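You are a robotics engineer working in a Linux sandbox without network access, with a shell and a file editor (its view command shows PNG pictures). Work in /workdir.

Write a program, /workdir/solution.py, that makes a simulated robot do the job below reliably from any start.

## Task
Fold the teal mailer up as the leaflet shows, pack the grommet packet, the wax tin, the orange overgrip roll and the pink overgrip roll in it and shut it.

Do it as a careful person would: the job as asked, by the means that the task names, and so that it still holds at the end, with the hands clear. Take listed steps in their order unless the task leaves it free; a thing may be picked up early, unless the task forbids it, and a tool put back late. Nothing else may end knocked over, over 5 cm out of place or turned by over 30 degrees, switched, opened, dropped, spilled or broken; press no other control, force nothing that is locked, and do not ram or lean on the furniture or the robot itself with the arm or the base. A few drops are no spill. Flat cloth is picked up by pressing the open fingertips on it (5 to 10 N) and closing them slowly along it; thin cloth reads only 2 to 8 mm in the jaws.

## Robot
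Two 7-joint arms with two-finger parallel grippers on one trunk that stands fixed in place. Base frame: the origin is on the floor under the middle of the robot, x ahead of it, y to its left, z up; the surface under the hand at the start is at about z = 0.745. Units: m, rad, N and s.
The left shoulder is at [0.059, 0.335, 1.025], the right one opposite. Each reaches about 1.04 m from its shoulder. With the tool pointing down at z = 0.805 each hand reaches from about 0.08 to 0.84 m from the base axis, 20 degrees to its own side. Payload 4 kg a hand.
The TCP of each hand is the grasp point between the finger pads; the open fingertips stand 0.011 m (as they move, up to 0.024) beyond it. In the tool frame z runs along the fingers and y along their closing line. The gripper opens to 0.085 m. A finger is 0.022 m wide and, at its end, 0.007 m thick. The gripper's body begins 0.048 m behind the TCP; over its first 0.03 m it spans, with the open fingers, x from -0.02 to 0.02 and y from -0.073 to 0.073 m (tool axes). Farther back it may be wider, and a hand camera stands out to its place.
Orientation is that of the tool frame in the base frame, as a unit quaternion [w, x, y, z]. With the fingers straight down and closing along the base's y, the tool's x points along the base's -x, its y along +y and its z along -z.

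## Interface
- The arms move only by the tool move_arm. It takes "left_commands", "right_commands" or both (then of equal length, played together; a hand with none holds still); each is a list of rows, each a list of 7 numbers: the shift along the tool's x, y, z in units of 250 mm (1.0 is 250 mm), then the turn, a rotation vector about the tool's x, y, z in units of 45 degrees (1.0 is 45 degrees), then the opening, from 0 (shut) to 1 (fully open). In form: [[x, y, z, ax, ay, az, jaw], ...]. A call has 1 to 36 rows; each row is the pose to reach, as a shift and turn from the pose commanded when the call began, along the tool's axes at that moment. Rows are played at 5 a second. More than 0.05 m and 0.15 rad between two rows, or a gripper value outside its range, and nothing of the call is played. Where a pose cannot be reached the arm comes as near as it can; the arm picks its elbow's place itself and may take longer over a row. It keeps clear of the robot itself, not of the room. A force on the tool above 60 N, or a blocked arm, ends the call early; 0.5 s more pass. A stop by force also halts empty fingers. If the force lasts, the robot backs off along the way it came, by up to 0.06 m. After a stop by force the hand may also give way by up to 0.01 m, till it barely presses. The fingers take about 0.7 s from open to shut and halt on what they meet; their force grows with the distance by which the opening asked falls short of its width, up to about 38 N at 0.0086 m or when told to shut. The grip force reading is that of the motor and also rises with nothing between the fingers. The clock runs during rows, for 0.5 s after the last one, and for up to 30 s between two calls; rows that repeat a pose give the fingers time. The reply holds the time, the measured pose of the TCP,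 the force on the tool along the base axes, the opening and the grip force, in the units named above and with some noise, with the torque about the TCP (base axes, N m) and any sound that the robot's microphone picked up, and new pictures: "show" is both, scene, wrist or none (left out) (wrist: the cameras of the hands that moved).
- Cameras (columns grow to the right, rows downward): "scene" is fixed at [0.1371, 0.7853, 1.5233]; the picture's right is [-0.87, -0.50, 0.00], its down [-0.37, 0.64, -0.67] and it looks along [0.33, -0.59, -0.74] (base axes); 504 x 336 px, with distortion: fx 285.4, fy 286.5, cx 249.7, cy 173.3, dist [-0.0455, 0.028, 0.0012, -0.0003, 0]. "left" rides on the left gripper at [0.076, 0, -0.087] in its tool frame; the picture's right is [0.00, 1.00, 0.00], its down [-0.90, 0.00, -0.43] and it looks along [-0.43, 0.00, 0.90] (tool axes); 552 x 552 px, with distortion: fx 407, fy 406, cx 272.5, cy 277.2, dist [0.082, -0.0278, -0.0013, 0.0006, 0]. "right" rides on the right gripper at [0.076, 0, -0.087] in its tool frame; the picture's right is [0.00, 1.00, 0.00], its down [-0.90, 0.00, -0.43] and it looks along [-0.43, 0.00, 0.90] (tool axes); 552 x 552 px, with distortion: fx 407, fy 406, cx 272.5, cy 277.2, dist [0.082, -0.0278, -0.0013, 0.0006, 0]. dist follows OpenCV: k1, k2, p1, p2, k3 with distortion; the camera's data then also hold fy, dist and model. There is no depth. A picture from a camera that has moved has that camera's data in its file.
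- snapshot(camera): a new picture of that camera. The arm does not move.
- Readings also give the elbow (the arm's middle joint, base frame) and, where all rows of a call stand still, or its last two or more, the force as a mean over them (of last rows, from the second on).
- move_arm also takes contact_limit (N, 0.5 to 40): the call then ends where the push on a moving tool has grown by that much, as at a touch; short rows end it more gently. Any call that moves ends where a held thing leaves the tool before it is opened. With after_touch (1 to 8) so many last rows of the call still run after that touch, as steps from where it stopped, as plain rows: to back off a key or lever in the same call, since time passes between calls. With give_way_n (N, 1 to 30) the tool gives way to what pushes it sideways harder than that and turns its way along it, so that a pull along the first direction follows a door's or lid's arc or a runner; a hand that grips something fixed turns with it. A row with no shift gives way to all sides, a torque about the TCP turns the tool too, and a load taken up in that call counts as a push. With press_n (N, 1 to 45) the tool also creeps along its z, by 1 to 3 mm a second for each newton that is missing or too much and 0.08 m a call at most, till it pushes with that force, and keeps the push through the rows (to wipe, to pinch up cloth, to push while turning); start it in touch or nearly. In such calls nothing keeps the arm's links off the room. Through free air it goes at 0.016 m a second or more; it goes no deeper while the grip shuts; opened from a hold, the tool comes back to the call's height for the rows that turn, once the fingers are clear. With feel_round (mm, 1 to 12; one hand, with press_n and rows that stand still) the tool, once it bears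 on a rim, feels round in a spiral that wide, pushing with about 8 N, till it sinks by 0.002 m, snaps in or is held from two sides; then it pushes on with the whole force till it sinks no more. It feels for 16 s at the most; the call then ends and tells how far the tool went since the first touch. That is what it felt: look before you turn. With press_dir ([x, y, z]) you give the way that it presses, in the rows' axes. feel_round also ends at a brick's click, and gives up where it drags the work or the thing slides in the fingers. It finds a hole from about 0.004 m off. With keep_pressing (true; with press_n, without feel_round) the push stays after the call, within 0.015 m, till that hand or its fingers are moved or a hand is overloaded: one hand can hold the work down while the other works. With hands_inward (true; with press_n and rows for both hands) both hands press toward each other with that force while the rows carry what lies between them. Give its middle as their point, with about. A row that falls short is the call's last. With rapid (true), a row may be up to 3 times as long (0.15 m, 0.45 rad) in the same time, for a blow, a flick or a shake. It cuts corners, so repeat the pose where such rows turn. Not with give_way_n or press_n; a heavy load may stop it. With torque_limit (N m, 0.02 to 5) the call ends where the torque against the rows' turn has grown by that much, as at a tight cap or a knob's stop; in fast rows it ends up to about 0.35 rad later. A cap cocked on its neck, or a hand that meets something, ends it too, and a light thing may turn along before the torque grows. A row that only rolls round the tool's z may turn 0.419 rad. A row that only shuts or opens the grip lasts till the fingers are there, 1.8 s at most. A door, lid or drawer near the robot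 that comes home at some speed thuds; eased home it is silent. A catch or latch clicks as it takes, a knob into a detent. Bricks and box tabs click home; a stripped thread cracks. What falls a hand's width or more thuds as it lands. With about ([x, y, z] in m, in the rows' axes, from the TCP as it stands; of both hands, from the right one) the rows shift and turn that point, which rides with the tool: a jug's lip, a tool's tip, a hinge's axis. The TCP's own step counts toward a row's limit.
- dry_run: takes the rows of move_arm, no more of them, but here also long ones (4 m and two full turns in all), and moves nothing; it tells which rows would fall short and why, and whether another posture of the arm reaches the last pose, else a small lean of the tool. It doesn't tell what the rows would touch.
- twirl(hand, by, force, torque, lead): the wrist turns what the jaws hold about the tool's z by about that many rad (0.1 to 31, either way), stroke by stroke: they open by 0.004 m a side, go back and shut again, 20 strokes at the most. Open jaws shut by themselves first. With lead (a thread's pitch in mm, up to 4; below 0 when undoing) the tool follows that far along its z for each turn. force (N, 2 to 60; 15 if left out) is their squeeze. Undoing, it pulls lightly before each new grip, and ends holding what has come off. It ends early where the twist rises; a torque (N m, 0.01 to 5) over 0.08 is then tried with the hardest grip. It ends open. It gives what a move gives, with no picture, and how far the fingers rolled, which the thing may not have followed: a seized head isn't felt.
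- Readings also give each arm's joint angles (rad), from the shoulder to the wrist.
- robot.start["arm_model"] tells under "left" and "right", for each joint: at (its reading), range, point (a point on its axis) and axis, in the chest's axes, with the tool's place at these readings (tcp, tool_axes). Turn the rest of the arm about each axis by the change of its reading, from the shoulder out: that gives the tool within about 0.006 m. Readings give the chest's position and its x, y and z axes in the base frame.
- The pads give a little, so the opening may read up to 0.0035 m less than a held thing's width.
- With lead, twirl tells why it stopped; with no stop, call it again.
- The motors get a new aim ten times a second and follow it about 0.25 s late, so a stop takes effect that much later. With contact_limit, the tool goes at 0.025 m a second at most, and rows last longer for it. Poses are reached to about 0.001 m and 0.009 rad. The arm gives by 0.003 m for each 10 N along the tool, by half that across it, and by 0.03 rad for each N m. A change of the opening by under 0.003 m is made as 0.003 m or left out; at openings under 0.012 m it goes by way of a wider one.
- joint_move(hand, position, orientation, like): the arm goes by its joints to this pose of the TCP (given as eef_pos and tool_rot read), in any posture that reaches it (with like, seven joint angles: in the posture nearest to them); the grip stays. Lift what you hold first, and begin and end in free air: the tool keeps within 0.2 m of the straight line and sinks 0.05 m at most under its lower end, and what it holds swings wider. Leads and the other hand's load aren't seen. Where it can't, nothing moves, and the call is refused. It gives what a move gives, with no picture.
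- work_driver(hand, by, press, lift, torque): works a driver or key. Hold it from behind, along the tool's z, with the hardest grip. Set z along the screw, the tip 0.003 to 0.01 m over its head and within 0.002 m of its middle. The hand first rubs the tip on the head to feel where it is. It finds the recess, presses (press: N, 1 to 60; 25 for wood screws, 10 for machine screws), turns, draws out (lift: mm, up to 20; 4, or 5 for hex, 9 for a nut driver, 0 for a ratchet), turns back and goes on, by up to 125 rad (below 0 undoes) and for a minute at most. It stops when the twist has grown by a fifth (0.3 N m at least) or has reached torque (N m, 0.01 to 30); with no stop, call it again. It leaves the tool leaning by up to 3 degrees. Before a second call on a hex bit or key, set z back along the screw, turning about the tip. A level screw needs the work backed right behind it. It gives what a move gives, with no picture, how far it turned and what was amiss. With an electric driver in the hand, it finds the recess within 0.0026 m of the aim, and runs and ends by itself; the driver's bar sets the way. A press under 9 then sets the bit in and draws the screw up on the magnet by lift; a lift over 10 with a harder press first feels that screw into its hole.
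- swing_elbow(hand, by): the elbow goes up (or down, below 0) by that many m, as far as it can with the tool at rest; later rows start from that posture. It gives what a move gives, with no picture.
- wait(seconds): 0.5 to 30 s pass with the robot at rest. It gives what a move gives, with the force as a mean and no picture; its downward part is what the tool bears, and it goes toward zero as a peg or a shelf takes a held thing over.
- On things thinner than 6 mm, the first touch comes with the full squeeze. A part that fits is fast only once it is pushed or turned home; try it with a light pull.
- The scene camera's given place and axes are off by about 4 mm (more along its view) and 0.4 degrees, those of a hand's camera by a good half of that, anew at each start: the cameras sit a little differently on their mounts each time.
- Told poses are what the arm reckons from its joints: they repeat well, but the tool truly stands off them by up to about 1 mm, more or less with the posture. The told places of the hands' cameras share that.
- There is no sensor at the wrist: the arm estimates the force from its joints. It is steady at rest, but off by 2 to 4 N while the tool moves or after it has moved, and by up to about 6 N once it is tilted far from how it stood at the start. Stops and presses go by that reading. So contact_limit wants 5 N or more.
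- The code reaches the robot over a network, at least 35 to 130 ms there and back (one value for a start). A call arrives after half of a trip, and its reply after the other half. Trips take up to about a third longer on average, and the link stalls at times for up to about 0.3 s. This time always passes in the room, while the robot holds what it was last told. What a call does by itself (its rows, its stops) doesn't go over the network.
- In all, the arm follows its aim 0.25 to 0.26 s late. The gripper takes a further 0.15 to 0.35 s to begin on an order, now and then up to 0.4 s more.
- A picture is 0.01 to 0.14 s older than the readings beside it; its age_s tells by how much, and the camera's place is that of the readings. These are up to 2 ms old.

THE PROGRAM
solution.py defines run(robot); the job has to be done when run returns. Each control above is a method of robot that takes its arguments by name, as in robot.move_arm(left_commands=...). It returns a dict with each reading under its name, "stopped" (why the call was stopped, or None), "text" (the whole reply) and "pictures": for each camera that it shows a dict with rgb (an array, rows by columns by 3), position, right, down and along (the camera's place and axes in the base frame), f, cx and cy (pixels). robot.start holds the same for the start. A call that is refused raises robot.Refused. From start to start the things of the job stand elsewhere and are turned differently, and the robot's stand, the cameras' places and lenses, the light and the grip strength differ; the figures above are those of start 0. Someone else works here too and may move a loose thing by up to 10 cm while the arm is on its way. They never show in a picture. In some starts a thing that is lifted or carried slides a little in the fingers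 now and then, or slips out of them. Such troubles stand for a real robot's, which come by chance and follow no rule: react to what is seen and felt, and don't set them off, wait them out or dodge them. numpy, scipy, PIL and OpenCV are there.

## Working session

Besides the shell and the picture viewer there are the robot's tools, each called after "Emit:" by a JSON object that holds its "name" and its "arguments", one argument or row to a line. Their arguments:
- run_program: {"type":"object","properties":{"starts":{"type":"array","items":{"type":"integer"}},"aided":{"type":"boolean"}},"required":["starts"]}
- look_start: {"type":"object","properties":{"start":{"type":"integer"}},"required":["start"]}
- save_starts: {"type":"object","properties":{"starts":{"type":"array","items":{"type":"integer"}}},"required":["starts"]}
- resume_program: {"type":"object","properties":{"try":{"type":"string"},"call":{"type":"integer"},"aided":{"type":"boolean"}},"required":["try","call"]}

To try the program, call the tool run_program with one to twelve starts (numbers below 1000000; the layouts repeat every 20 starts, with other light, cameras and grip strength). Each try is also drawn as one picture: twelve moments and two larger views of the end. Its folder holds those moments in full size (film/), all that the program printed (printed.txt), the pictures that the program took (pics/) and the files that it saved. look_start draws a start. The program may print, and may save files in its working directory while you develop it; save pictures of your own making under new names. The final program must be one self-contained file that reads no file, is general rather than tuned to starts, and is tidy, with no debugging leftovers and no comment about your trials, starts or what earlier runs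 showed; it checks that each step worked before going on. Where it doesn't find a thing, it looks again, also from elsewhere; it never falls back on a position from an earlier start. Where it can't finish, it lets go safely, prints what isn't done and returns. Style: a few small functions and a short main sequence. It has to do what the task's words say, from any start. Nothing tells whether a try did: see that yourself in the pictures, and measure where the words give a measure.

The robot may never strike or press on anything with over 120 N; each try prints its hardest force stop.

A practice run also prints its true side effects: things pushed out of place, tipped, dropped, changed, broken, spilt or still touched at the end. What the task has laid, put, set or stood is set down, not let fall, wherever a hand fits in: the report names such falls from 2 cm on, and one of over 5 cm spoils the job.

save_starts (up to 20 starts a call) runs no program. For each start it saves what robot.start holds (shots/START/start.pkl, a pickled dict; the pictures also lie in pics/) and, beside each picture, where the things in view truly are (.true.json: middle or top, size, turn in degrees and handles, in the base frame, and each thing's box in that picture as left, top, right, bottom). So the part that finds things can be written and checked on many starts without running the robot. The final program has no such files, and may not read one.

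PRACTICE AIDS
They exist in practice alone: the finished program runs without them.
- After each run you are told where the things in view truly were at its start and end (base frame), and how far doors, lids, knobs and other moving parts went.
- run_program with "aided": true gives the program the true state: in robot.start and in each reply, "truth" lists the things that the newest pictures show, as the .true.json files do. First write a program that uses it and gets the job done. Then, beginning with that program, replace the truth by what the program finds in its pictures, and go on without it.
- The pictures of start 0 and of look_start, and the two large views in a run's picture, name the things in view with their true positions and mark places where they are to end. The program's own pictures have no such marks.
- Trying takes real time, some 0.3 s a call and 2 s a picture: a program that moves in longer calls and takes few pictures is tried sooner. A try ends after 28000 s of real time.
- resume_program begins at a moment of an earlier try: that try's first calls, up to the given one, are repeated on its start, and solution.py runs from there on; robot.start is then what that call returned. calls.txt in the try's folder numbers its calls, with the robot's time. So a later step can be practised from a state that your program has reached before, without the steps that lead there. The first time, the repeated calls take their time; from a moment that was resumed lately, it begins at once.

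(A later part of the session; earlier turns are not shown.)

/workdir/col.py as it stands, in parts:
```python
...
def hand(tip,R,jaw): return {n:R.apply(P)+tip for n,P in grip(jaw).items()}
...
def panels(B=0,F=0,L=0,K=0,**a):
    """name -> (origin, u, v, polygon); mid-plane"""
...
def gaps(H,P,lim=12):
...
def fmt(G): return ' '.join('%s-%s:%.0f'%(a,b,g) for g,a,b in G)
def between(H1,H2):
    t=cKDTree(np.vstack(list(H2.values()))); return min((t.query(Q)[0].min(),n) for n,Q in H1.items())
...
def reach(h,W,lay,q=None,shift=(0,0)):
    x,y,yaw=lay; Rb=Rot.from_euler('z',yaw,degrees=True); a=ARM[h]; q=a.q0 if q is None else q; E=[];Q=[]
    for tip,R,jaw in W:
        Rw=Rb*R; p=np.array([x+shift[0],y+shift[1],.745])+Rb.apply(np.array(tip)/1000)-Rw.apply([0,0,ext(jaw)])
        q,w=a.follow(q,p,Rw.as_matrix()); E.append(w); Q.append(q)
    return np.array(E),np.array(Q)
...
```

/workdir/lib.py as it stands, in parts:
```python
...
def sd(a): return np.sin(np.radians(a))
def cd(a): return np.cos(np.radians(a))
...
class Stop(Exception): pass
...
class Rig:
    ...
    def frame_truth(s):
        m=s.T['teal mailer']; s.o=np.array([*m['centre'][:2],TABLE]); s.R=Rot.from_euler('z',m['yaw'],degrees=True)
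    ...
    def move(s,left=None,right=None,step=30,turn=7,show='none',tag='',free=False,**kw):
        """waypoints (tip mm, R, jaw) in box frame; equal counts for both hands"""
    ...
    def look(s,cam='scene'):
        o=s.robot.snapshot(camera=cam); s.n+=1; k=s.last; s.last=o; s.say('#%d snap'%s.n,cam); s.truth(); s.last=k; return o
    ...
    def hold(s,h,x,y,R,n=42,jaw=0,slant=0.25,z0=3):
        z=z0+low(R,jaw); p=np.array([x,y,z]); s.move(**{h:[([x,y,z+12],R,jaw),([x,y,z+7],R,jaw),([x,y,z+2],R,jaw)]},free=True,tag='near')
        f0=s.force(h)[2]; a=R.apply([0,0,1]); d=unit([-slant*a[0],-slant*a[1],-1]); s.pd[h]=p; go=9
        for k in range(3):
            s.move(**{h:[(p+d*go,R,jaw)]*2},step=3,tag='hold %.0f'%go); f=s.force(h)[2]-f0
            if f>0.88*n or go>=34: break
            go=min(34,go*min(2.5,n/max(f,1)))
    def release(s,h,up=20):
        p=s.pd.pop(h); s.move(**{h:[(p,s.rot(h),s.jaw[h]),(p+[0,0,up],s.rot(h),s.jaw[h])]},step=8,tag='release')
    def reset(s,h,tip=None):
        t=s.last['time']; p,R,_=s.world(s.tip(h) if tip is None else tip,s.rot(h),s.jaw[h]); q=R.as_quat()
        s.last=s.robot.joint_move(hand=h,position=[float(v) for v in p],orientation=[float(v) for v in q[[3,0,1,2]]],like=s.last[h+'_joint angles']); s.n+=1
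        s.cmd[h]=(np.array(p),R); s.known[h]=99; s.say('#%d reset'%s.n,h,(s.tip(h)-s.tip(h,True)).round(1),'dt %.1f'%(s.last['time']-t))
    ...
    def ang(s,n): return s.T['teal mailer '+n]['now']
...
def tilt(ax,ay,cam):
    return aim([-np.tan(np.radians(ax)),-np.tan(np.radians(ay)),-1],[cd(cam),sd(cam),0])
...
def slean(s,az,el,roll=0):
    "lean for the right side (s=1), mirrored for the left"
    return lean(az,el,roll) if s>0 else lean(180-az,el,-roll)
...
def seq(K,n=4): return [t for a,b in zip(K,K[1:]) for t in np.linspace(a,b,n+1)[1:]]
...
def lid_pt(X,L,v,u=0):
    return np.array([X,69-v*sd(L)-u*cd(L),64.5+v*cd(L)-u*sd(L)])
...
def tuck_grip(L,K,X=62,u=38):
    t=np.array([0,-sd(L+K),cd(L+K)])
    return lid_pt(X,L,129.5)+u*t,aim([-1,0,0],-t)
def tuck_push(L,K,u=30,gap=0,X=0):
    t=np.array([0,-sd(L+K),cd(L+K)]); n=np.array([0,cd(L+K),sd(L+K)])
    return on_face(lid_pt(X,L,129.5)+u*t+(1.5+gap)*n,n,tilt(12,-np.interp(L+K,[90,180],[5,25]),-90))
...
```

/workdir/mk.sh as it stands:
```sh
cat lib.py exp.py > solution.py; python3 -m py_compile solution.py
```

```bash
cd /workdir && X='.O|.T|.I|.be|.fe|B|F' ./lg 60; cat t2.py; python3 t2.py
```

```text
  ([0.54, 0.165, -87.0, 0) B=89.1 F=89.1 lI=87.7 lT=91.6 lW=4.4 lfe=89.6 rI=85.5 rO=89.6 rT=93.8
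#1 reset left [-0 -0.2 -0.2] dt 0.8
#2 reset right [-0 -0.1 0] dt 0.8
#3 R[169.8 -40.4 200.1] d[-0.2 -0.4 0.1] F[-1 -1 0] 
#4 L[-128.4 69.2 204.7] d[-1 0.2 0.2] F[-0 -2 -1] R[127 69.2 204.8] d[-0.4 0.2 0.3] a0.3 F[-1 -1 0] 
#5 L[-127.5 68.1 151] d[-0.1 -0.9 -0.5] F[0 -2 0] R[127.8 69.2 152.2] d[0.4 0.2 0.7] a0.1 F[-1 -1 1] 
#6 L[-128 68.3 152] d[-0.6 -0.7 0.5] F[0 -2 0] R[127.7 69.1 151] d[0.3 0.1 -0.5] a0.1 F[-0 -0 1] 
#7 L[-89.6 33.7 152.2] d[-0.3 -0.4 0.7] F[-1 -1 -2] R[88.7 34 151.1] d[-0.7 -0.1 -0.4] a0.3 F[-1 -1 -0]   ([0.543, 0.167, -88.0, 0) lI=87.7 lO=89.6 lT=91.6 lW=95.1 lfe=89.6 rI=85.5 rO=89.6 rT=93.8 rW=94.0
#8 L[-91.3 -15.3 106.9] d[0.5 -0.1 1.2] F[2 2 1] R[91.9 -15.5 106.5] d[0.1 -0.3 0.8] a0.5 F[-3 -0 0]   ([0.544, 0.166, -88.0, 0) F=89.3 L=40.1 lI=87.9 lO=89.6 lT=91.4 lW=91.5 lfe=89.6 rI=85.7 rO=89.6 rT=93.6 rW=89.6
#9 R[93 -15.2 106.1] d[-0.1 -0 0.4] F[-2 -2 -1]   ([0.545, 0.167, -87.0, 0) F=89.3 L=40.0 lI=87.9 lO=89.6 lT=91.4 lW=91.0 lfe=89.6 rI=85.7 rO=89.6 rT=93.6 rW=86.8
#10 R[172.7 -37 150.9] d[-0.3 0.3 0.6] F[-1 -2 -0]   ([0.545, 0.166, -87.0, 0) F=89.4 L=40.0 lI=87.9 lO=89.6 lT=91.4 lW=90.9 lfe=89.6 rO=89.6 rT=93.6 rW=86.8
#11 R[130.2 -43.2 189.4] d[0.2 -0.1 0.4] F[-2 -3 -3]   ([0.545, 0.166, -87.0, 0) F=89.4 L=40.0 lI=87.9 lO=89.6 lT=91.4 lW=90.8 lfe=89.6 rT=93.6 rW=86.8
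#12 R[62.1 -43 188.8] d[0.1 0.1 -0.2] F[-0 -3 -2] 
#13 R[61.8 -41.8 189.9] d[-0.2 1.2 0.9] F[-2 -2 -0]   ([0.545, 0.166, -87.0, 0) F=89.4 K=0.8 L=40.2 lI=87.9 lO=89.6 lT=91.4 lW=90.9 lfe=89.6 rT=93.6 rW=86.9
#14 L[-93.4 -15.3 105.7] d[-0.3 -0 -0] F[-0 2 0]   ([0.544, 0.166, -87.0, 0) F=89.4 L=40.7 lI=87.9 lO=89.6 lT=91.4 lW=87.0 lfe=89.6 rT=93.6 rW=86.9
#15 L[-173.2 -37.3 150.5] d[-0.2 -0 0.3] F[1 1 -1]   ([0.544, 0.166, -87.0, 0) L=40.7 lO=89.6 lT=91.4 lW=87.0 lfe=89.6 rI=85.7 rO=89.6 rT=93.6 rW=87.0
#16 R[61.8 -56.7 114.2] d[-0.2 -0.2 -0.1] F[-2 -2 -2] heard: thud   ([0.682, 0.173, 0.944], -87.0, 112) B=90.8 F=89.4 K=6.2 L=22.2 lI=88.0 lO=89.6 lT=91.4 lW=53.1 lfe=89.6 rI=85.8 rO=89.6 rW=52.3
#17 R[62 -91.2 86.2] d[0 0.9 3.9] F[-1 -3 -2] the right forearm leant on something, up to 18 N heard: thud   ([0.667, 0.173, 0.837], -87.0, 92) B=90.7 F=90.1 K=-3.2 L=22.5 lI=88.0 lO=89.6 lT=91.4 lW=52.9 lfe=89.6 rI=85.8 rO=89.6 r
#18 R[61.8 -58.8 159.5] d[-0.2 0.1 0.5] F[-3 -3 -2] the right forearm leant on something, up to 18 N   ([0.7, 0.163, 0.807], -92.0, 66) B=90.7 F=90.2 K=-0.8 L=20.0 lI=88.0 lO=89.6 lT=91.4 lW=52.9 rI=85.8 rO=89.6 rW=52.3
#19 R[119.8 -59.5 158.8] d[-0.2 -0.5 -0.2] F[-2 -3 -2]   ([0.699, 0.163, 0.807], -92.0, 66) B=90.7 K=-0.8 L=20.0 lI=88.0 lO=89.6 lT=91.4 lW=52.9 lfe=89.6 rI=85.8 rO=89.6 rW=52.3

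import json,numpy as np
for i in range(20):
    T={}
    for c in ['scene','left','right']:
        for t in json.load(open(f'shots/{i}/pics/000_{c}.true.json'))['things']: T[t['name']]=t
    m=T['teal mailer inside']; a=np.radians(T['teal mailer']['yaw']); R=np.array([[np.cos(a),np.sin(a)],[-np.sin(a),np.cos(a)]]); o=np.array(T['teal mailer']['centre'][:2])
    f=lambda p:(R@(np.array(p[:2])-o)*1000).round().astype(int)
    if 'order board' not in T:
        c=np.mean([T[n]['centre'] for n in('grommet packet','wax tin','orange overgrip roll','pink overgrip roll') if n in T],0); T['order board']={'centre':list(c.round(3)),'yaw':T['grommet packet']['yaw']-4}
    b=T['order board']; ba=np.radians(b['yaw']); Rb=np.array([[np.cos(ba),-np.sin(ba)],[np.sin(ba),np.cos(ba)]])
    E=np.array([f(np.array(b['centre'][:2])+Rb@[u*.085,v*.1]) for u in np.linspace(-1,1,21) for v in np.linspace(-1,1,21)])
    near=lambda y:E[np.abs(E[:,1])<y][:,0].min() if (np.abs(E[:,1])<y).any() else 999
    print(i,o,T['teal mailer']['yaw'],'board',b['centre'][:2],b['yaw'],'Xmin',near(25),near(130),*[n.split()[0][:3]+str(f(T[n]['centre'])) for n in('grommet packet','wax tin','orange overgrip roll','pink overgrip roll') if n in T], T['grommet packet']['yaw'])
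print({k:v for k,v in T['grommet packet'].items()}); print(list(T))
0 [0.356 0.292] -71.0 board [0.389, -0.19] -54.0 Xmin 462 356 gro[411 -92] wax[492 -67] ora[ 442 -188] pin[ 521 -163] -50.0
1 [0.409 0.299] -81.0 board [0.487, -0.172] 159.0 Xmin 348 348 gro[540  16] wax[497 -56] ora[454  66] pin[411  -6] 163.0
2 [0.363 0.178] -99.0 board [0.481, -0.151] 179.0 Xmin 999 211 gro[348 216] wax[360 133] ora[249 203] pin[261 119] -177.0
3 [0.358 0.216] -75.0 board [0.404, -0.193] 71.0 Xmin 331 281 gro[ 415 -125] wax[346 -77] ora[471 -42] pin[402   5] 75.0
4 [0.362 0.25 ] -81.0 board [0.345, -0.239] -8.0 Xmin 397 365 gro[ 423 -119] wax[447 -38] ora[ 518 -148] pin[543 -68] -4.0
5 [0.362 0.158] -78.0 board [0.474, -0.239] -22.0 Xmin 281 281 gro[349  20] wax[395  89] ora[431 -36] pin[478  33] -18.0
6 [0.414 0.23 ] -68.0 board [np.float64(0.405), np.float64(-0.172)] -62.0 Xmin 999 274 gro[ 322 -114] wax[ 405 -104] ora[ 332 -213] pin[ 416 -204] -58.0
7 [0.459 0.258] -84.0 board [0.426, -0.082] 83.0 Xmin 259 234 gro[ 364 -125] wax[ 283 -105] ora[387 -28] pin[305  -8] 87.0
8 [0.361 0.313] -85.0 board [0.362, -0.17] -138.0 Xmin 366 350 gro[495  22] wax[545 -46] ora[415 -38] pin[ 466 -106] -134.0
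9 [0.361 0.22 ] -90.0 board [0.361, -0.233] -162.0 Xmin 342 332 gro[485  55] wax[512 -24] ora[390  24] pin[417 -56] -158.0
10 [0.416 0.162] -86.0 board [0.425, -0.29] -117.0 Xmin 353 327 gro[440  40] wax[512  -3] ora[389 -46] pin[461 -88] -113.0
11 [0.457 0.202] -92.0 board [0.485, -0.185] -3.0 Xmin 285 284 gro[337   1] wax[338  84] ora[437  -1] pin[438  83] 1.0
12 [0.365 0.259] -80.0 board [0.472, -0.09] 96.0 Xmin 273 271 gro[401  -6] wax[317  -1] ora[407  94] pin[323  99] 100.0
13 [0.365 0.25 ] -101.0 board [0.47, -0.153] 4.0 Xmin 999 286 gro[340 127] wax[318 209] ora[437 152] pin[415 233] 8.0
14 [0.359 0.202] -91.0 board [0.324, -0.154] -103.0 Xmin 271 253 gro[326  27] wax[407   9] ora[304 -72] pin[387 -89] -99.0
15 [0.361 0.266] -93.0 board [0.451, -0.127] 94.0 Xmin 313 301 gro[435  68] wax[352  59] ora[424 167] pin[340 158] 98.0
16 [0.357 0.196] -90.0 board [0.352, -0.175] -7.0 Xmin 269 261 gro[319 -41] wax[329  43] ora[418 -52] pin[428  31] -3.0
17 [0.366 0.119] -108.0 board [0.477, -0.273] -158.0 Xmin 999 295 gro[348 290] wax[402 225] ora[271 226] pin[325 161] -154.0
18 [0.457 0.237] -79.0 board [0.585, -0.136] 177.0 Xmin 273 273 gro[447  83] wax[426   2] ora[350 108] pin[329  27] -179.0
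19 [0.457 0.238] -96.0 board [0.455, -0.164] 9.0 Xmin 301 281 gro[365 -13] wax[343  68] ora[461  13] pin[440  94] 13.0
{'name': 'grommet packet', 'centre': [0.406, -0.124, 0.765], 'size': [0.04, 0.06, 0.022], 'yaw': 13.0, 'tilt': 0, 'foot_top_z': [0.754, 0.776], 'box': [324, 133, 395, 193]}
['teal mailer', 'grommet packet', 'teal mailer inside', 'wax tin', 'orange overgrip roll', 'pink overgrip roll', 'teal mailer back wall', 'order board', 'teal mailer front wall', 'teal mailer left outer wall', 'teal mailer left back ear', 'teal mailer right outer wall', 'teal mailer left wall top', 'teal mailer right back ear', 'teal mailer left front ear', 'teal mailer lid']
```

```bash
cd /workdir
cat > t1.py <<'E'
from col import *
from lib import *
box=dict(B=89,F=89,O=90,T=90,I=90,be=90,fe=90,W=87)
lay=(.545,.166,-87)
HL=(np.array([-107.5,40,66.]),tilt(-12,5,0),0)
for L,K in((40,0),(72,5),(45,90),(35,46),(57,106),(75,104),(90,90)):
    P=panels(L=L,K=K,**box); H=hand(*HL)
    G=hand(*tuck_grip(L,K),0); 
    print(L,K,'left:',fmt([g for g in gaps(H,P,8) if g[2] not in('lO','lT','lI')]),'| grip z %.0f'%tuck_grip(L,K)[0][2],fmt([g for g in gaps(G,P,5) if g[2]!='K']),between(H,G))
for L,K in((35,46),(42,70),(50,92),(57,106),(68,106),(75,104)):
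    P=panels(L=L,K=K,**box); G=hand(*tuck_push(L,K,X=-40))
    print(L,K,tuck_push(L,K,X=-40)[0].round(),fmt(gaps(G,P,8)),between(hand(*HL),G))
W=[(np.array([150,-60,240]),slean(1,0,50),0)]+[tuck_push(L,K,X=-40) for L,K in((35,46),(42,70),(50,92),(57,106),(68,106),(75,104))]
E,Q=reach('right',W,lay); print(E.round(3),Q[-1].round(2))
E,Q=reach('left',[(HL[0]+[0,0,80],HL[1],0),HL],lay); print(E.round(3),Q[-1].round(2))
E
python3 t1.py
```

```text
40 0 left: pad-lW:2 back-lW:4 pad-lbe:5 back-L:8 pad-L:8 | grip z 193  (np.float64(113.37062474793052), 'cam')
72 5 left: pad-lW:2 pad-L:5 back-lW:5 pad-lbe:5 back-L:7 | grip z 113  (np.float64(166.85075272824167), 'cam')
45 90 left: pad-lW:2 back-lW:4 pad-lbe:5 back-L:7 pad-L:7 | grip z 129 back-rW:3 (np.float64(133.8460654113811), 'cam')
35 46 left: pad-lW:1 back-lW:4 pad-lbe:5 link2-lW:8 link-lW:8 | grip z 177  (np.float64(116.29072570464209), 'cam')
57 106 left: pad-lW:2 back-lW:4 pad-lbe:5 pad-L:6 back-L:7 | grip z 99 back-rW:-5 pad-rW:1 link-rW:5 (np.float64(149.0420505474986), 'cam')
75 104 left: pad-lW:3 pad-L:4 back-lW:5 pad-lbe:5 back-L:7 | grip z 60 back-rI:-5 back-rW:-4 link-rO:-3 link-rT:-3 back-rT:-3 back-rfe:-3 pad-rI:-3 pad-rT:-2 back-F:-2 back-rO:0 link-rfe:0 pad-rfe:0 pad-rW:1 link-F:2 link-rI:2 pad-F:2 pad-rO:3 box-table:5 (np.float64(176.63441411682112), 'cam')
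90 90 left: pad-lW:4 pad-L:5 pad-lbe:5 | grip z 27 box-table:-28 wrist-table:-19 body-table:-11 back-rI:-5 link-rO:-3 back-rfe:-3 pad-rI:-3 back-F:0 back-rO:0 link-rfe:0 pad-F:0 pad-rfe:0 link-F:1 link-rI:2 pad-rO:3 back-rW:3 (np.float64(184.05246170087187), 'pad')
35 46 [-40. -34. 181.] pad-K:0 back-K:3 (np.float64(33.42645662420161), 'wrist')
42 70 [-40. -47. 154.] pad-K:0 back-K:3 (np.float64(41.542475392595044), 'wrist')
50 92 [-40. -56. 130.] pad-K:0 back-K:3 (np.float64(53.59645399394372), 'wrist')
57 106 [-40. -59. 109.] pad-K:0 back-K:3 (np.float64(67.40741007444198), 'wrist')
68 106 [-40. -65.  84.] pad-K:0 back-K:2 (np.float64(74.33459365593663), 'link')
75 104 [-40. -68.  68.] pad-K:0 back-K:2 pad-F:3 back-F:8 (np.float64(78.52134424938032), 'link')
[0. 0. 0. 0. 0. 0. 0.] [ 0.93  0.82 -0.17  1.47  0.72  0.55  1.57]
[0. 0.] [-0.16  0.79 -0.23  1.44 -0.06  1.    1.54]
```

```bash
cd /workdir && cat >> lib.py <<'E'
def hold_wall(r,n=30):
    R=tilt(-15,8,0); x,y=-108,40
    r.move(left=[(np.array([-185,10,160]),tilt(-15,-5,45),0),(np.array([x-15,y,120]),R,0),(np.array([x,y,85]),R,0)],free=True,step=30,turn=8)
    r.hold('left',x,y,R,n,z0=64.5,slant=0)
def tuck2(r,L=41):
    r.move(right=[(*tuck_grip(*t),0) for t in seq([(L,0),(72,4)],10)],show='scene')
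    r.move(right=[(*tuck_grip(*t),0) for t in seq([(72,4),(42,8),(44,90)],12)],show='scene')
    r.move(right=[(*tuck_grip(*t),0) for t in seq([(44,90),(40,46)],8)]+[(*tuck_grip(40,46),.25)],show='scene')
    r.move(right=[(*tuck_grip(40,46,X=120),.25)],step=15,show='scene')
def shut2(r,L,K,X=-40):
    tp=lambda *a,**k:tuck_push(*a,X=X,**k)
    p=tp(L,K,gap=12)
    r.move(right=[(np.array([150,-70,230]),slean(1,0,50),0),(p[0]+[30,-10,35],p[1],0),p],free=True,step=40,turn=8,show='scene')
    P=[(L,K),(L+5,70),(L+12,92),(57,106),(68,106),(75,104)]
    for a,b in zip(P,P[1:]): r.move(right=[tp(*t) for t in seq([a,b])],step=6,show='scene')
    p=tp(75,95,gap=15); V=tilt(15,-12,-90)
    r.move(right=[p,(p[0]+[0,0,55],V,0),(lid_pt(0,70,108)+[0,0,12],V,0)],step=15,show='scene')
    r.move(right=[(lid_pt(0,L,108)+[0,0,3],V,0) for L in range(75,91,3)],show='scene')
    r.move(right=[(lid_pt(0,90,108)+[0,0,-4],V,0)],step=3,show='scene')
    r.move(right=[(lid_pt(30,90,108)+[0,0,80],V,0)],show='scene')
    r.release('left',60)
E
cat > exp.py <<'E'
def main(robot):
    r=Rig(robot); r.frame_truth(); r.jaw['right']=0; r.reset('left')
    hold_wall(r); tuck2(r); r.frame_truth()
    if r.ang('lid')<26: raise Stop()
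    shut2(r,r.ang('lid')-1,r.ang('tuck flap')); r.look(); r.robot.wait(seconds=10); r.look()
E
sh mk.sh; ls runs | tail -3
```

```text
037_start11
038_start11
039_start11
```

Emit:
{"name": "resume_program", "arguments": {
  "try": "039_start11",
  "call": 191,
  "aided": true
}}

```text
start 11: the program ran to its end; ended at 494 s after 23 calls; force stops 0; side effects: none; picture: runs/040_start11/film.png
truly, at the start (base frame, m): teal mailer middle [0.457, 0.202, 0.746], turned -92.0 degrees; grommet packet middle [0.446, -0.135, 0.765], turned 1.0 degrees; teal mailer inside top [0.461, 0.201, 0.748], turned -92.0 degrees; wax tin middle [0.529, -0.139, 0.764], turned -3.0 degrees; orange overgrip roll middle [0.441, -0.235, 0.767], turned -3.0 degrees; pink overgrip roll middle [0.525, -0.239, 0.767], turned 17.0 degrees; order board middle [0.485, -0.185, 0.749], turned -3.0 degrees; teal mailer back wall middle [0.555, 0.197, 0.746], turned to -0.0 degrees (shut 90.0, open 0.0); teal mailer left outer wall middle [0.462, 0.336, 0.746], turned to 0.0 degrees (shut 90.0, open 0.0); teal mailer left back ear middle [0.559, 0.327, 0.746], turned to 0.0 degrees (shut 90.0, open 0.0); teal mailer front wall middle [0.359, 0.206, 0.746], turned to 0.0 degrees (shut 90.0, open 0.0); teal mailer left wall top middle [0.464, 0.371, 0.746], turned to 0.0 degrees (shut 90.0, open 0.0); teal mailer lid middle [0.651, 0.193, 0.746], turned to 0.0 degrees (shut 90.0, open 0.0); teal mailer left front ear middle [0.365, 0.335, 0.746], turned to -0.0 degrees (shut 90.0, open 0.0); teal mailer right outer wall middle [0.451, 0.067, 0.746], turned to 0.0 degrees (shut 90.0, open 0.0); teal mailer right back ear middle [0.548, 0.068, 0.746], turned to 0.0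 degrees (shut 90.0, open 0.0)
truly, at the end (base frame, m): teal mailer middle [0.548, 0.165, 0.746], turned -86.0 degrees; grommet packet middle [0.513, 0.197, 0.759], turned 91.0 degrees; teal mailer inside top [0.552, 0.165, 0.748], turned -86.0 degrees; orange overgrip roll middle [0.441, -0.235, 0.767], turned -3.0 degrees; teal mailer tuck flap middle [0.465, 0.159, 0.848], turned to 33.7 degrees (shut 90.0, open 0.0); teal mailer left wall top middle [0.541, 0.265, 0.809], turned to 92.1 degrees (shut 90.0, open 0.0); teal mailer lid middle [0.552, 0.165, 0.832], turned to 68.5 degrees (shut 90.0, open 0.0); teal mailer left lid wing middle [0.536, 0.257, 0.81], turned to 88.2 degrees (shut 90.0, open 0.0); teal mailer right lid wing middle [0.55, 0.072, 0.81], turned to 88.5 degrees (shut 90.0, open 0.0); teal mailer left outer wall middle [0.541, 0.268, 0.778], turned to 89.6 degrees (shut 90.0, open 0.0); teal mailer left inner wall middle [0.541, 0.261, 0.778], turned to 87.8 degrees (shut 90.0, open 0.0); teal mailer right wall top middle [0.556, 0.065, 0.809], turned to 93.2 degrees (shut 90.0, open 0.0); teal mailer front wall middle [0.482, 0.16, 0.778], turned to 90.9 degrees (shut 90.0, open 0.0); teal mailer left front ear middle [0.505, 0.262, 0.776], turned to 89.6 degrees (shut 90.0, open 0.0); teal mailer right inner wall middle [0.555, 0.069, 0.778], turned to 86.1 degrees (shut 90.0, open 0.0); teal mailer right outer wall middle [0.556, 0.062, 0.778], turned to 89.6 degrees (shut 90.0, open 0.0)
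truly, parts that move: teal mailer back wall turns from 90 (shut) to 0 (open) degrees: -0 at the start, -0 to 91.2 on the way, 91.2 at the end; teal mailer left outer wall turns from 90 (shut) to 0 (open) degrees: 0 at the start, 0 to 90.4 on the way, 89.6 at the end; teal mailer left back ear turns from 90 (shut) to 0 (open) degrees: 0 at the start, 0 to 0 on the way, 0 at the end; teal mailer front wall turns from 90 (shut) to 0 (open) degrees: 0 at the start, 0 to 91.2 on the way, 90.9 at the end; teal mailer left wall top turns from 90 (shut) to 0 (open) degrees: 0 at the start, 0 to 92.1 on the way, 92.1 at the end; teal mailer lid turns from 90 (shut) to 0 (open) degrees: 0 at the start, -0.5 to 87.4 on the way, 68.5 at the end; teal mailer left front ear turns from 90 (shut) to 0 (open) degrees: -0 at the start, -0 to 90 on the way, 89.6 at the end; teal mailer right outer wall turns from 90 (shut) to 0 (open) degrees: 0 at the start, 0 to 89.6 on the way, 89.6 at the end
```

```bash
cd /workdir && X='.O|.T|.I|.be|.fe|B' ./lg 60
```

```text
  ([0.544, 0.166, -87.0, 0) L=40.7 lO=89.6 lT=91.4 lW=87.0 lfe=89.6 rI=85.7 rO=89.6 rT=93.6 rW=87.0
#1 reset left [0.1 -0.1 -0.1] dt 0.9
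#2 L[-108.4 40.1 85.1] d[-0.4 0.1 0.1] F[1 -2 -1] 
#4 hold 9 L[-108.3 40.5 63.9] d[-0.3 0.5 4.7] F[-2 -3 7] 
#5 hold 22 L[-108.2 40.7 63.5] d[-0.2 0.7 17.8] F[-4 -8 29] 
#6 R[62.7 -94.2 115] d[0.7 -3.2 1.3] F[1 -4 -0] hold[-4 -6 28]   ([0.545, 0.166, -87.0, 0) F=89.4 K=4.6 L=70.3 lI=87.9 lO=90.4 lT=91.4 lW=89.0 lfe=90.0 rI=85.7 rO=89.6 rT=93.6 rW=88.5
#7 R[63 -49.1 131.6] d[1 -0.8 0.3] F[-0 -5 -1] hold[-3 -5 27]   ([0.546, 0.166, -87.0, 0) K=89.7 lI=87.9 lO=90.4 lT=91.4 lW=88.6 lfe=90.0 rI=85.7 rO=89.6 rT=93.6 rW=87.4
#8 R[62.7 -53 166.1] d[0.7 -0.8 -0.2] F[-1 -3 -2] hold[-3 -5 28]   ([0.546, 0.166, -87.0, 0) B=89.7 K=44.3 L=40.3 lI=87.9 lO=90.3 lT=91.4 lW=88.0 lfe=89.9 rI=85.7 rT=93.6
#9 R[120.3 -52.1 166] d[0.3 0 -0.3] F[-1 -2 -2] hold[-3 -5 27]   ([0.546, 0.166, -87.0, 0) B=89.7 K=44.3 L=40.2 lI=87.9 lO=90.3 lT=91.4 lW=87.9 lfe=89.8 rT=93.6 rW=86.5
#10 R[-40.2 -41.2 184.5] d[-0.2 -0.4 -0.7] F[0 -1 0] hold[-3 -4 27]   ([0.546, 0.166, -87.0, 0) B=89.7 F=89.5 K=44.3 L=39.8 lI=87.9 lO=90.1 lT=91.4 lW=87.5 lfe=89.7 rI=85.7 rT=93.6 rW=86.5
#11 R[-40.2 -52 152] d[-0.2 -1.1 2] F[1 -3 2] hold[-3 -4 27]   ([0.546, 0.166, -87.0, 0) B=89.7 F=89.5 K=57.6 L=46.1 lI=87.9 lO=90.1 lT=91.4 lW=88.3 lfe=89.7 rI=85.7 rT=93.6 rW=87.6
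#12 R[-41.1 -60.3 129.2] d[-1.1 -3.3 2.3] F[1 -6 3] hold[-3 -3 27]   ([0.546, 0.166, -87.0, 0) B=88.2 F=89.5 K=70.9 L=56.8 lI=87.9 lO=90.3 lT=91.5 lW=88.8 lfe=89.9 rI=85.8 rT=93.6 rW=88.1
#13 R[-40.5 -63.1 111] d[-0.5 -4.6 1.6] F[1 -9 5] hold[-3 -3 27]   ([0.547, 0.165, -86.0, 0) B=86.7 F=89.5 K=80.9 L=65.4 lI=87.9 lO=90.3 lT=91.5 lW=88.9 lfe=89.8 rI=85.8 rO=89.6 rT=93.6 rW=88.3
#14 R[-40.2 -69.5 84.4] d[-0.2 -4.1 0.1] F[2 -8 2] hold[-3 -2 26]   ([0.548, 0.165, -86.0, 0) B=86.5 F=89.5 K=81.0 L=77.4 lI=87.9 lO=90.3 lT=91.5 lW=89.0 lfe=89.9 rI=85.8 rO=89.6 rT=93.6 rW=88.6
#15 R[-39.9 -73.2 68.9] d[0.1 -5.1 0.7] F[1 -8 3] hold[-3 -2 26]   ([0.548, 0.165, -86.0, 0) B=86.6 F=91.2 K=71.8 L=84.2 lI=87.9 lO=90.4 lT=91.6 lW=88.9 lfe=90.0 rI=85.9 rO=89.6 rT=93.4 rW=88.8
#16 R[0 -31.6 112.5] d[0 0.9 -1] F[-1 -1 0] hold[-3 -2 26]   ([0.548, 0.165, -86.0, 0) B=90.2 F=90.9 K=44.2 L=68.9 lI=87.9 lO=90.4 lT=91.7 lW=88.8 lfe=90.0 rI=86.0 rO=89.6 rT=93.4 rW=88.5
#17 R[-0.2 -38.4 72.2] d[-0.2 0.6 4.7] F[1 -3 7] hold[-3 -2 26]   ([0.548, 0.165, -86.0, 0) B=91.2 F=90.9 K=38.6 L=87.2 lI=87.8 lO=90.4 lT=92.0 lW=88.6 lfe=90.0 rI=86.1 rO=89.6 rT=93.3 rW=88.9
#18 R[0.2 -38.5 71.2] d[0.2 0.5 10.7] F[4 -5 17] hold[-3 -2 26]   ([0.548, 0.165, -86.0, 0) B=91.2 F=90.9 K=31.5 L=87.4 lI=87.8 lO=90.4 lT=92.0 lW=88.6 lfe=90.0 rI=86.1 rO=89.6 rT=93.3 rW=88.9
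#19 R[30 -38.5 143.9] d[0 0.5 -0.6] F[1 -1 -1] hold[-3 -2 26]   ([0.548, 0.165, -86.0, 0) B=91.2 F=90.9 K=33.5 L=86.2 lI=87.8 lO=90.4 lT=92.1 lW=88.5 lfe=90.0 rI=86.1 rT=93.3 rW=88.9
#20 release L[-108.7 39.6 128.7] d[-0.7 -0.4 0.5] F[-1 -1 -2] 
#21 snap scene  ([0.548, 0.165, -86.0, 0) F=90.9 K=33.7 L=68.5 lI=87.8 lO=89.6 lT=92.1 lW=88.2 lfe=89.6 rI=86.1 rO=89.6 rT=93.2 rW=88.5
#22 snap scene  ([0.548, 0.165, -86.0, 0) F=90.9 K=33.7 L=68.5 lI=87.8 lO=89.6 lT=92.1 lW=88.2 lfe=89.6 rI=86.1 rO=89.6 rT=93.2 rW=88.5
```

View /workdir/runs/040_start11/film.png

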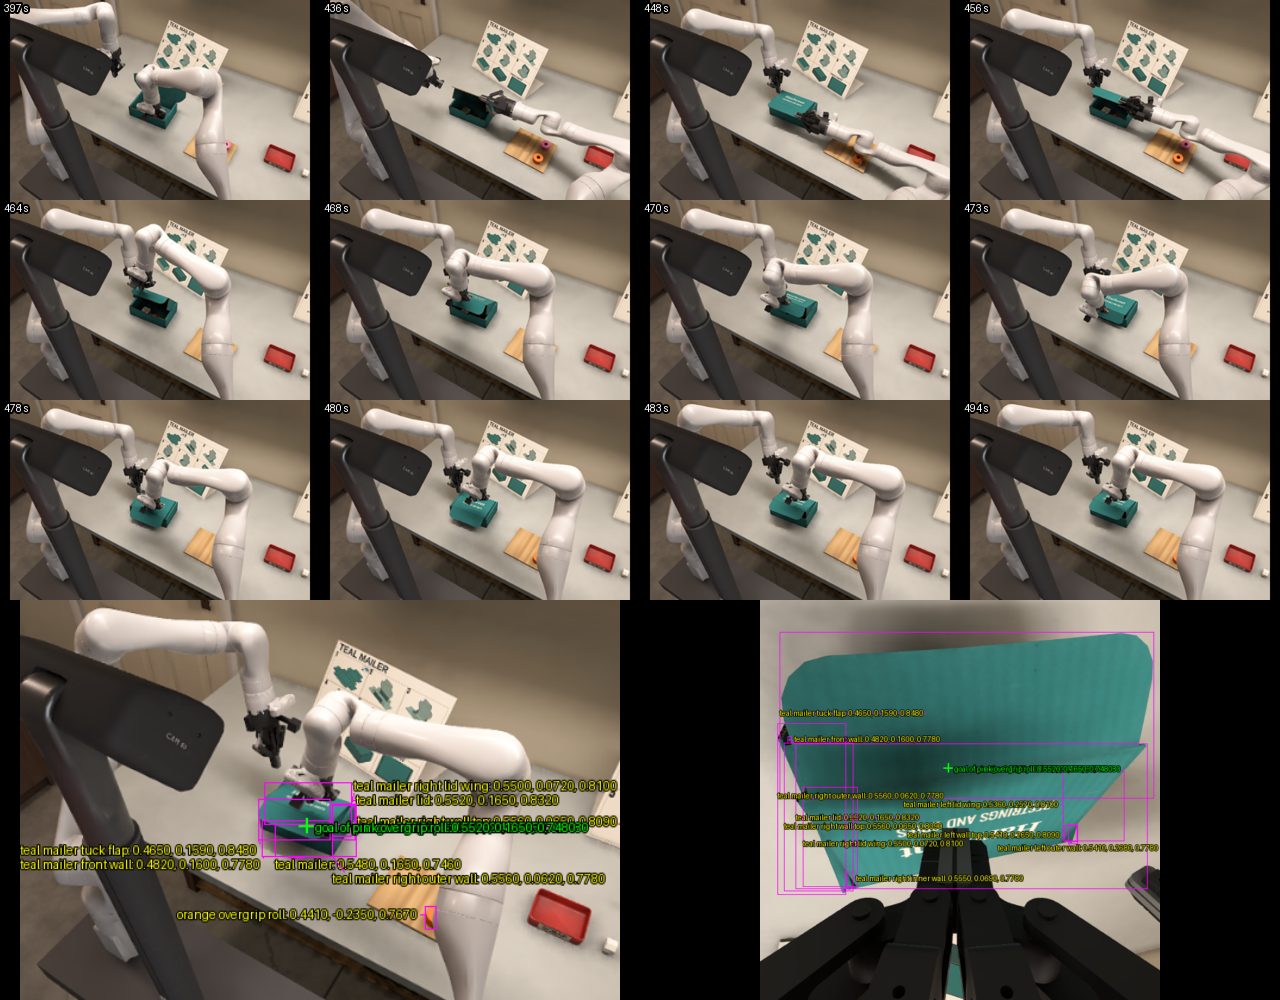

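```bash
cd /workdir
cat >> lib.py <<'E'
def tuck_push(L,K,u=37,gap=0,X=0):
    t=np.array([0,-sd(L+K),cd(L+K)]); n=np.array([0,cd(L+K),sd(L+K)]); R=tilt(12,-np.interp(L+K,[90,180],[8,25]),-90)
    return (lid_pt(X,L,129.5)-[0,1.5,0]+u*t+(1.5+gap)*n-R.apply([-11,6.5,0])*[0,1,1],R,0)
def shut2(r,L,K,X=-30):
    tp=lambda *a,**k:tuck_push(*a,X=X,**k)
    p=tp(L,K,gap=16)
    r.move(right=[(np.array([150,-70,230]),slean(1,0,50),0),(p[0]+[30,-10,35],p[1],0),p],free=True,step=40,turn=8,show='scene')
    P=[(L,K),(L+5,72),(L+11,97),(56,113),(65,113),(73,110)]
    for a,b in zip(P,P[1:]): r.move(right=[tp(*t) for t in seq([a,b])],step=6,show='scene')
    p=tp(73,95,gap=8); V=tilt(15,-12,-90)
    r.move(right=[p,(p[0]+[0,0,70],V,0),(lid_pt(0,68,108)+[0,0,12],V,0)],step=15,show='scene')
    r.move(right=[(lid_pt(0,L,108)+[0,0,3],V,0) for L in range(72,91,3)],show='scene')
    r.move(right=[(lid_pt(0,90,108)+[0,0,-5],V,0)],step=3,show='scene')
    r.move(right=[(lid_pt(30,90,108)+[0,0,80],V,0)],show='scene')
    r.release('left',60)
E
cat > exp.py <<'E'
def main(robot):
    r=Rig(robot); r.frame_truth(); r.reset('right'); r.cmd['left']=(r.cmd['left'][0]-[0,0,.0178],r.cmd['left'][1]); r.pd['left']=np.array([-108,40,68.])
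    shut2(r,r.ang('lid')-1,r.ang('tuck flap')); r.look(); r.robot.wait(seconds=10); r.look()
E
python3 -c "
from lib import *
R=tilt(12,-25,-90); print(R.apply([[-11,6.5,0],[-11,-6.5,0],[11,6.5,0]]).round(1)); print(tuck_push(73,110),tuck_push(56,113))"
sh mk.sh; sed -n '198,203p' runs/040_start11/calls.txt
```

```text
[[ -5.4  10.    5.8]
 [  7.3  10.    3.1]
 [ -7.3 -10.   -3.1]]
(array([  0.        , -65.91107488,  59.51779693]), Rotation.from_matrix(array([[-0.08628088, -0.9781476 , -0.18916363],
                            [-0.90982682,  0.        ,  0.41498813],
                            [-0.40591965,  0.20791169, -0.88994492]])), 0) (array([  0.        , -58.55749976,  95.41746165]), Rotation.from_matrix(array([[-0.07946912, -0.9781476 , -0.19212478],
                            [-0.92406914, -0.        ,  0.38222537],
                            [-0.37387282,  0.20791169, -0.90387601]])), 0)
198 453.4 s move_arm
199 456.2 s move_arm
200 458.4 s move_arm
201 464.4 s move_arm
202 466.6 s move_arm
203 468.4 s move_arm
```

```bash
cd /workdir && sed -i 's/def tuck_push(L,K,u=37/def tuck_push(L,K,u=35/; s/(65,113),(73,110)\]/(65,113),(71,111)]/; s/p=tp(73,95,gap=8)/p=tp(70,95,gap=8)/' lib.py && sh mk.sh
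```

```text
(no output)
```

Emit:
{"name": "resume_program", "arguments": {
  "try": "040_start11",
  "call": 200,
  "aided": true
}}

```text
start 11: the program ran to its end; ended at 496 s after 15 calls; force stops 0; side effects: none; picture: runs/041_start11/film.png
truly, at the start (base frame, m): teal mailer middle [0.457, 0.202, 0.746], turned -92.0 degrees; grommet packet middle [0.446, -0.135, 0.765], turned 1.0 degrees; teal mailer inside top [0.461, 0.201, 0.748], turned -92.0 degrees; wax tin middle [0.529, -0.139, 0.764], turned -3.0 degrees; orange overgrip roll middle [0.441, -0.235, 0.767], turned -3.0 degrees; pink overgrip roll middle [0.525, -0.239, 0.767], turned 17.0 degrees; order board middle [0.485, -0.185, 0.749], turned -3.0 degrees; teal mailer back wall middle [0.555, 0.197, 0.746], turned to -0.0 degrees (shut 90.0, open 0.0); teal mailer left outer wall middle [0.462, 0.336, 0.746], turned to 0.0 degrees (shut 90.0, open 0.0); teal mailer left back ear middle [0.559, 0.327, 0.746], turned to 0.0 degrees (shut 90.0, open 0.0); teal mailer front wall middle [0.359, 0.206, 0.746], turned to 0.0 degrees (shut 90.0, open 0.0); teal mailer left wall top middle [0.464, 0.371, 0.746], turned to 0.0 degrees (shut 90.0, open 0.0); teal mailer lid middle [0.651, 0.193, 0.746], turned to 0.0 degrees (shut 90.0, open 0.0); teal mailer left front ear middle [0.365, 0.335, 0.746], turned to -0.0 degrees (shut 90.0, open 0.0); teal mailer right outer wall middle [0.451, 0.067, 0.746], turned to 0.0 degrees (shut 90.0, open 0.0); teal mailer right back ear middle [0.548, 0.068, 0.746], turned to 0.0 degrees (shut 90.0, open 0.0)
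truly, at the end (base frame, m): teal mailer middle [0.572, 0.157, 0.746], turned -74.0 degrees; grommet packet middle [0.531, 0.181, 0.759], turned 103.0 degrees; teal mailer inside top [0.576, 0.158, 0.748], turned -74.0 degrees; wax tin middle [0.541, 0.119, 0.758], turned 10.0 degrees; orange overgrip roll middle [0.441, -0.235, 0.767], turned -3.0 degrees; teal mailer tuck flap middle [0.542, 0.148, 0.914], turned to 64.3 degrees (shut 90.0, open 0.0); teal mailer left lid wing middle [0.557, 0.251, 0.852], turned to 84.8 degrees (shut 90.0, open 0.0); teal mailer left wall top middle [0.544, 0.253, 0.809], turned to 91.5 degrees (shut 90.0, open 0.0); teal mailer lid middle [0.602, 0.166, 0.864], turned to 34.2 degrees (shut 90.0, open 0.0); teal mailer left outer wall middle [0.543, 0.257, 0.778], turned to 89.5 degrees (shut 90.0, open 0.0); teal mailer left inner wall middle [0.545, 0.25, 0.778], turned to 87.9 degrees (shut 90.0, open 0.0); teal mailer right lid wing middle [0.609, 0.07, 0.852], turned to 84.5 degrees (shut 90.0, open 0.0); teal mailer front wall middle [0.508, 0.139, 0.778], turned to 90.0 degrees (shut 90.0, open 0.0); teal mailer left front ear middle [0.509, 0.243, 0.777], turned to 89.6 degrees (shut 90.0, open 0.0); teal mailer right wall top middle [0.599, 0.061, 0.809], turned to 93.6 degrees (shut 90.0, open 0.0); teal mailer back wall middle [0.636, 0.175, 0.778], turned to 89.0 degrees (shut 90.0, open 0.0)
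truly, parts that move: teal mailer back wall turns from 90 (shut) to 0 (open) degrees: -0 at the start, -0 to 91.2 on the way, 89 at the end; teal mailer left outer wall turns from 90 (shut) to 0 (open) degrees: 0 at the start, 0 to 90.4 on the way, 89.5 at the end; teal mailer left back ear turns from 90 (shut) to 0 (open) degrees: 0 at the start, 0 to 0 on the way, 0 at the end; teal mailer front wall turns from 90 (shut) to 0 (open) degrees: 0 at the start, 0 to 90 on the way, 90 at the end; teal mailer left wall top turns from 90 (shut) to 0 (open) degrees: 0 at the start, 0 to 91.5 on the way, 91.5 at the end; teal mailer lid turns from 90 (shut) to 0 (open) degrees: 0 at the start, 0 to 70.3 on the way, 34.2 at the end; teal mailer left front ear turns from 90 (shut) to 0 (open) degrees: -0 at the start, -0 to 90 on the way, 89.6 at the end; teal mailer right outer wall turns from 90 (shut) to 0 (open) degrees: 0 at the start, 0 to 89.6 on the way, 89.6 at the end
```

```bash
cd /workdir && X='.O|.T|.I|.be|.fe' ./lg 60
```

```text
  ([0.546, 0.166, -87.0, 0) B=89.7 K=44.3 L=40.2 lI=87.9 lO=90.3 lT=91.4 lW=87.9 lfe=89.8 rT=93.6 rW=86.5
#1 reset right [-0.3 -0.4 0.4] dt 0.9
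#2 R[-30.4 -58.1 183.3] d[-0.4 -0.1 -0.1] F[1 -1 0] hold[-3 -4 27]   ([0.546, 0.166, -87.0, 0) B=89.7 F=89.5 K=44.3 L=39.7 lI=87.9 lO=90.0 lT=91.4 lW=87.4 lfe=89.7 rO=89.6 rT=93.6 rW=86.5
#3 R[-30.3 -66.2 140.8] d[-0.3 -0.7 1.3] F[-1 -4 2] hold[-3 -4 27]   ([0.546, 0.166, -87.0, 0) B=89.8 F=89.5 K=70.1 L=45.9 lI=87.9 lO=90.1 lT=91.5 lW=88.3 lfe=89.7 rO=89.6 rT=93.6 rW=87.6
#4 R[-30.7 -64 115.3] d[-0.7 -1.3 1.3] F[1 -6 3] hold[-3 -3 27]   ([0.546, 0.166, -87.0, 0) B=89.6 F=89.5 K=94.1 L=52.7 lI=87.9 lO=90.3 lT=91.5 lW=88.7 lfe=89.8 rO=89.6 rT=93.6 rW=88.0
#5 R[-30.6 -60.7 97.6] d[-0.6 -2.5 0.3] F[-0 -6 2] hold[-3 -3 27]   ([0.547, 0.166, -87.0, 0) B=89.4 F=89.5 K=108.9 L=59.0 lI=87.9 lO=90.3 lT=91.5 lW=88.8 lfe=89.8 rO=89.6 rT=93.6 rW=88.2
#6 R[-30.7 -63.6 79.4] d[-0.7 -1 0.8] F[-1 -3 1] hold[-3 -3 26]   ([0.547, 0.165, -86.0, 0) B=89.4 F=89.5 K=109.5 L=63.0 lI=87.9 lO=90.3 lT=91.5 lW=88.9 lfe=89.8 rO=89.6 rT=93.6 rW=88.3
#7 R[-30.4 -66 66.6] d[-0.4 -0.8 0.8] F[-1 -3 0] hold[-3 -3 26]   ([0.547, 0.165, -86.0, 0) B=89.4 F=89.5 K=109.0 L=63.0 lI=87.9 lO=90.3 lT=91.5 lW=88.9 lfe=89.8 rO=89.6 rT=93.6 rW=88.3
#8 R[0.5 -32.3 119.2] d[0.5 -1.2 2.2] F[0 -6 3] hold[-2 -2 26]   ([0.571, 0.157, -74.0, 0) B=88.9 F=89.5 K=111.1 L=54.1 lI=87.9 lO=89.6 lT=91.5 lW=88.0 lfe=89.6 rO=89.6 rT=93.6 rW=88.0
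#9 R[-0 -39.7 67.5] d[-0 -0.7 -0] F[1 -3 1] hold[-2 -2 25]   ([0.572, 0.157, -74.0, 0) B=88.8 F=89.5 K=113.6 L=59.7 lI=87.9 lO=89.6 lT=91.5 lW=88.2 lfe=89.6 rO=89.6 rT=93.6 rW=88.2
#10 R[-0.4 -38.6 66.6] d[-0.4 0.4 7.1] F[4 -3 9] hold[-2 -2 26]   ([0.572, 0.157, -74.0, 0) B=88.8 F=90.0 K=114.5 L=59.6 lI=87.9 lO=89.6 lT=91.5 lW=88.2 lfe=89.6 rO=89.6 rT=93.6 rW=88.2
#11 R[30.4 -38.6 145] d[0.4 0.4 0.5] F[-0 -2 0] hold[-2 -2 26]   ([0.572, 0.157, -74.0, 0) B=89.0 F=90.0 K=64.3 L=34.3 lI=87.9 lO=89.6 lT=91.5 lW=84.9 lfe=89.6 rT=93.6 rW=84.6
#12 release L[-108 38.8 128.3] d[0 -1.2 0.3] F[-0 -3 -3] 
#13 snap scene  ([0.572, 0.157, -74.0, 0) B=89.0 F=90.0 K=64.3 L=34.2 lI=87.9 lO=89.5 lT=91.5 lW=84.8 lfe=89.6 rT=93.6 rW=84.5
#14 snap scene  ([0.572, 0.157, -74.0, 0) B=89.0 F=90.0 K=64.3 L=34.2 lI=87.9 lO=89.5 lT=91.5 lW=84.8 lfe=89.6 rT=93.6 rW=84.5
```

```bash
cd /workdir
cat >> lib.py <<'E'
def straddle(L,K,phi=None,w=None,gap=0,X=-20):
    t=np.array([-sd(L+K),cd(L+K)]); n=np.array([cd(L+K),sd(L+K)])
    A=lid_pt(X,L,129.5)[1:]-[1.5,0]+35*t+(1.5+gap)*n; B=lid_pt(X,L,80,-1.5)[1:]-[1.5,0]
    if phi is None: phi=np.degrees(np.arctan2(*(B-A)[::-1])); w=np.linalg.norm(B-A)
    c=A+w/2*np.array([cd(phi),sd(phi)]) if gap is not False else B-w/2*np.array([cd(phi),sd(phi)])
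    return np.array([X,*c]),tilt(0,-phi,-180),w/85
def shut3(r,L,K):
    p=straddle(L,K,-3,75,gap=12)
    r.move(right=[(np.array([150,-70,230]),tilt(35,-10,-135),.5),(p[0]+[30,-10,35],p[1],p[2]),p],free=True,step=40,turn=8,show='scene')
    P=[(L,K,-3,75),(L+5,72,0,70),(L+11,96,3,60)]
    for a,b in zip(P,P[1:]): r.move(right=[straddle(*t) for t in seq([a,b])],step=6,show='scene')
    P=[(L+11,96),(56,111),(65,111),(72,109)]
    for a,b in zip(P,P[1:]): r.move(right=[straddle(*t) for t in seq([a,b])],step=6,show='scene')
    P=[(72,22,55),(74,18,66),(82,8,70),(90,0,70)]
    for a,b in zip(P,P[1:]): r.move(right=[straddle(t[0],100,t[1],t[2],gap=False) for t in seq([a,b])],step=6,show='scene')
    p=straddle(90,100,0,70,gap=False)
    r.move(right=[(p[0]-[0,0,10],p[1],p[2])],step=3,show='scene')
    r.move(right=[(p[0]+[0,0,80],p[1],p[2])],show='scene')
    r.release('left',60)
E
sed -i 's/shut2(/shut3(/' exp.py; sh mk.sh
cat > t1.py <<'E'
from col import *
from lib import *
box=dict(B=89,F=89,O=90,T=90,I=90,be=90,fe=90,W=87)
lay=(.545,.166,-87)
HL=(np.array([-108,40,66.]),tilt(-15,8,0),0); W=[(np.array([150,-70,230]),tilt(35,-10,-135),.5)]
for t in ((39,44,-3,75,12),(39,44,-3,75),(44,72,0,70),(50,96,3,60),(50,96),(56,111),(65,111),(72,109),(72,100,22,55,False),(74,100,18,66,False),(82,95,8,70,False),(90,90,0,70,False)):
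    P=panels(L=t[0],K=t[1],**box); p=straddle(*t); G=hand(*p); W.append(p)
    print(t,p[0].round(),round(p[2]*85),np.degrees(np.arcsin(p[1].apply([0,0,1])[1])).round(),fmt(gaps(G,P,6)),between(hand(*HL),G))
E,Q=reach('right',W,lay); print(E.round(3),Q[-1].round(2))
E
python3 t1.py
```

```text
(39, 44, -3, 75, 12) [-20. -10. 181.] 75 -3.0  (np.float64(10.107631166387316), 'cam')
(39, 44, -3, 75) [-20. -11. 169.] 75 -3.0 pad-K:0 back-K:3 (np.float64(8.541057469505539), 'cam')
(44, 72, 0, 70) [-20. -20. 144.] 70 0.0 pad-K:0 (np.float64(6.133596895721096), 'cam')
(50, 96, 3, 60) [-20. -23. 121.] 60 3.0 pad-K:0 pad-L:3 (np.float64(6.6306366529332115), 'cam')
(50, 96) [-20. -23. 118.] 60 -2.0 pad-K:0 pad-L:0 (np.float64(2.8909332262130016), 'wrist')
(56, 111) [-20. -24. 107.] 52 8.0 pad-L:0 pad-K:0 (np.float64(12.862149545377921), 'cam')
(65, 111) [-20. -29.  92.] 52 17.0 pad-L:0 pad-K:0 (np.float64(32.45090827383895), 'cam')
(72, 109) [-20. -32.  80.] 53 24.0 pad-L:0 pad-K:0 pad-F:5 (np.float64(48.022446913980325), 'cam')
(72, 100, 22, 55, False) [-20. -34.  80.] 55 22.0 pad-K:0 pad-L:0 pad-F:5 back-K:6 (np.float64(45.98145620584568), 'cam')
(74, 100, 18, 66, False) [-20. -40.  78.] 66 18.0 pad-L:0 pad-F:5 (np.float64(44.07775274820257), 'cam')
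(82, 95, 8, 70, False) [-20. -46.  72.] 70 8.0 pad-L:0 (np.float64(33.024814700222244), 'cam')
(90, 90, 0, 70, False) [-20. -48.  66.] 70 0.0 pad-L:0 back-L:5 (np.float64(20.455610970545436), 'wrist')
[0.    0.014 0.008 0.    0.    0.    0.    0.    0.    0.    0.    0.
 0.   ] [ 1.22  1.34  1.46  0.8  -1.32  1.65  1.2 ]
```

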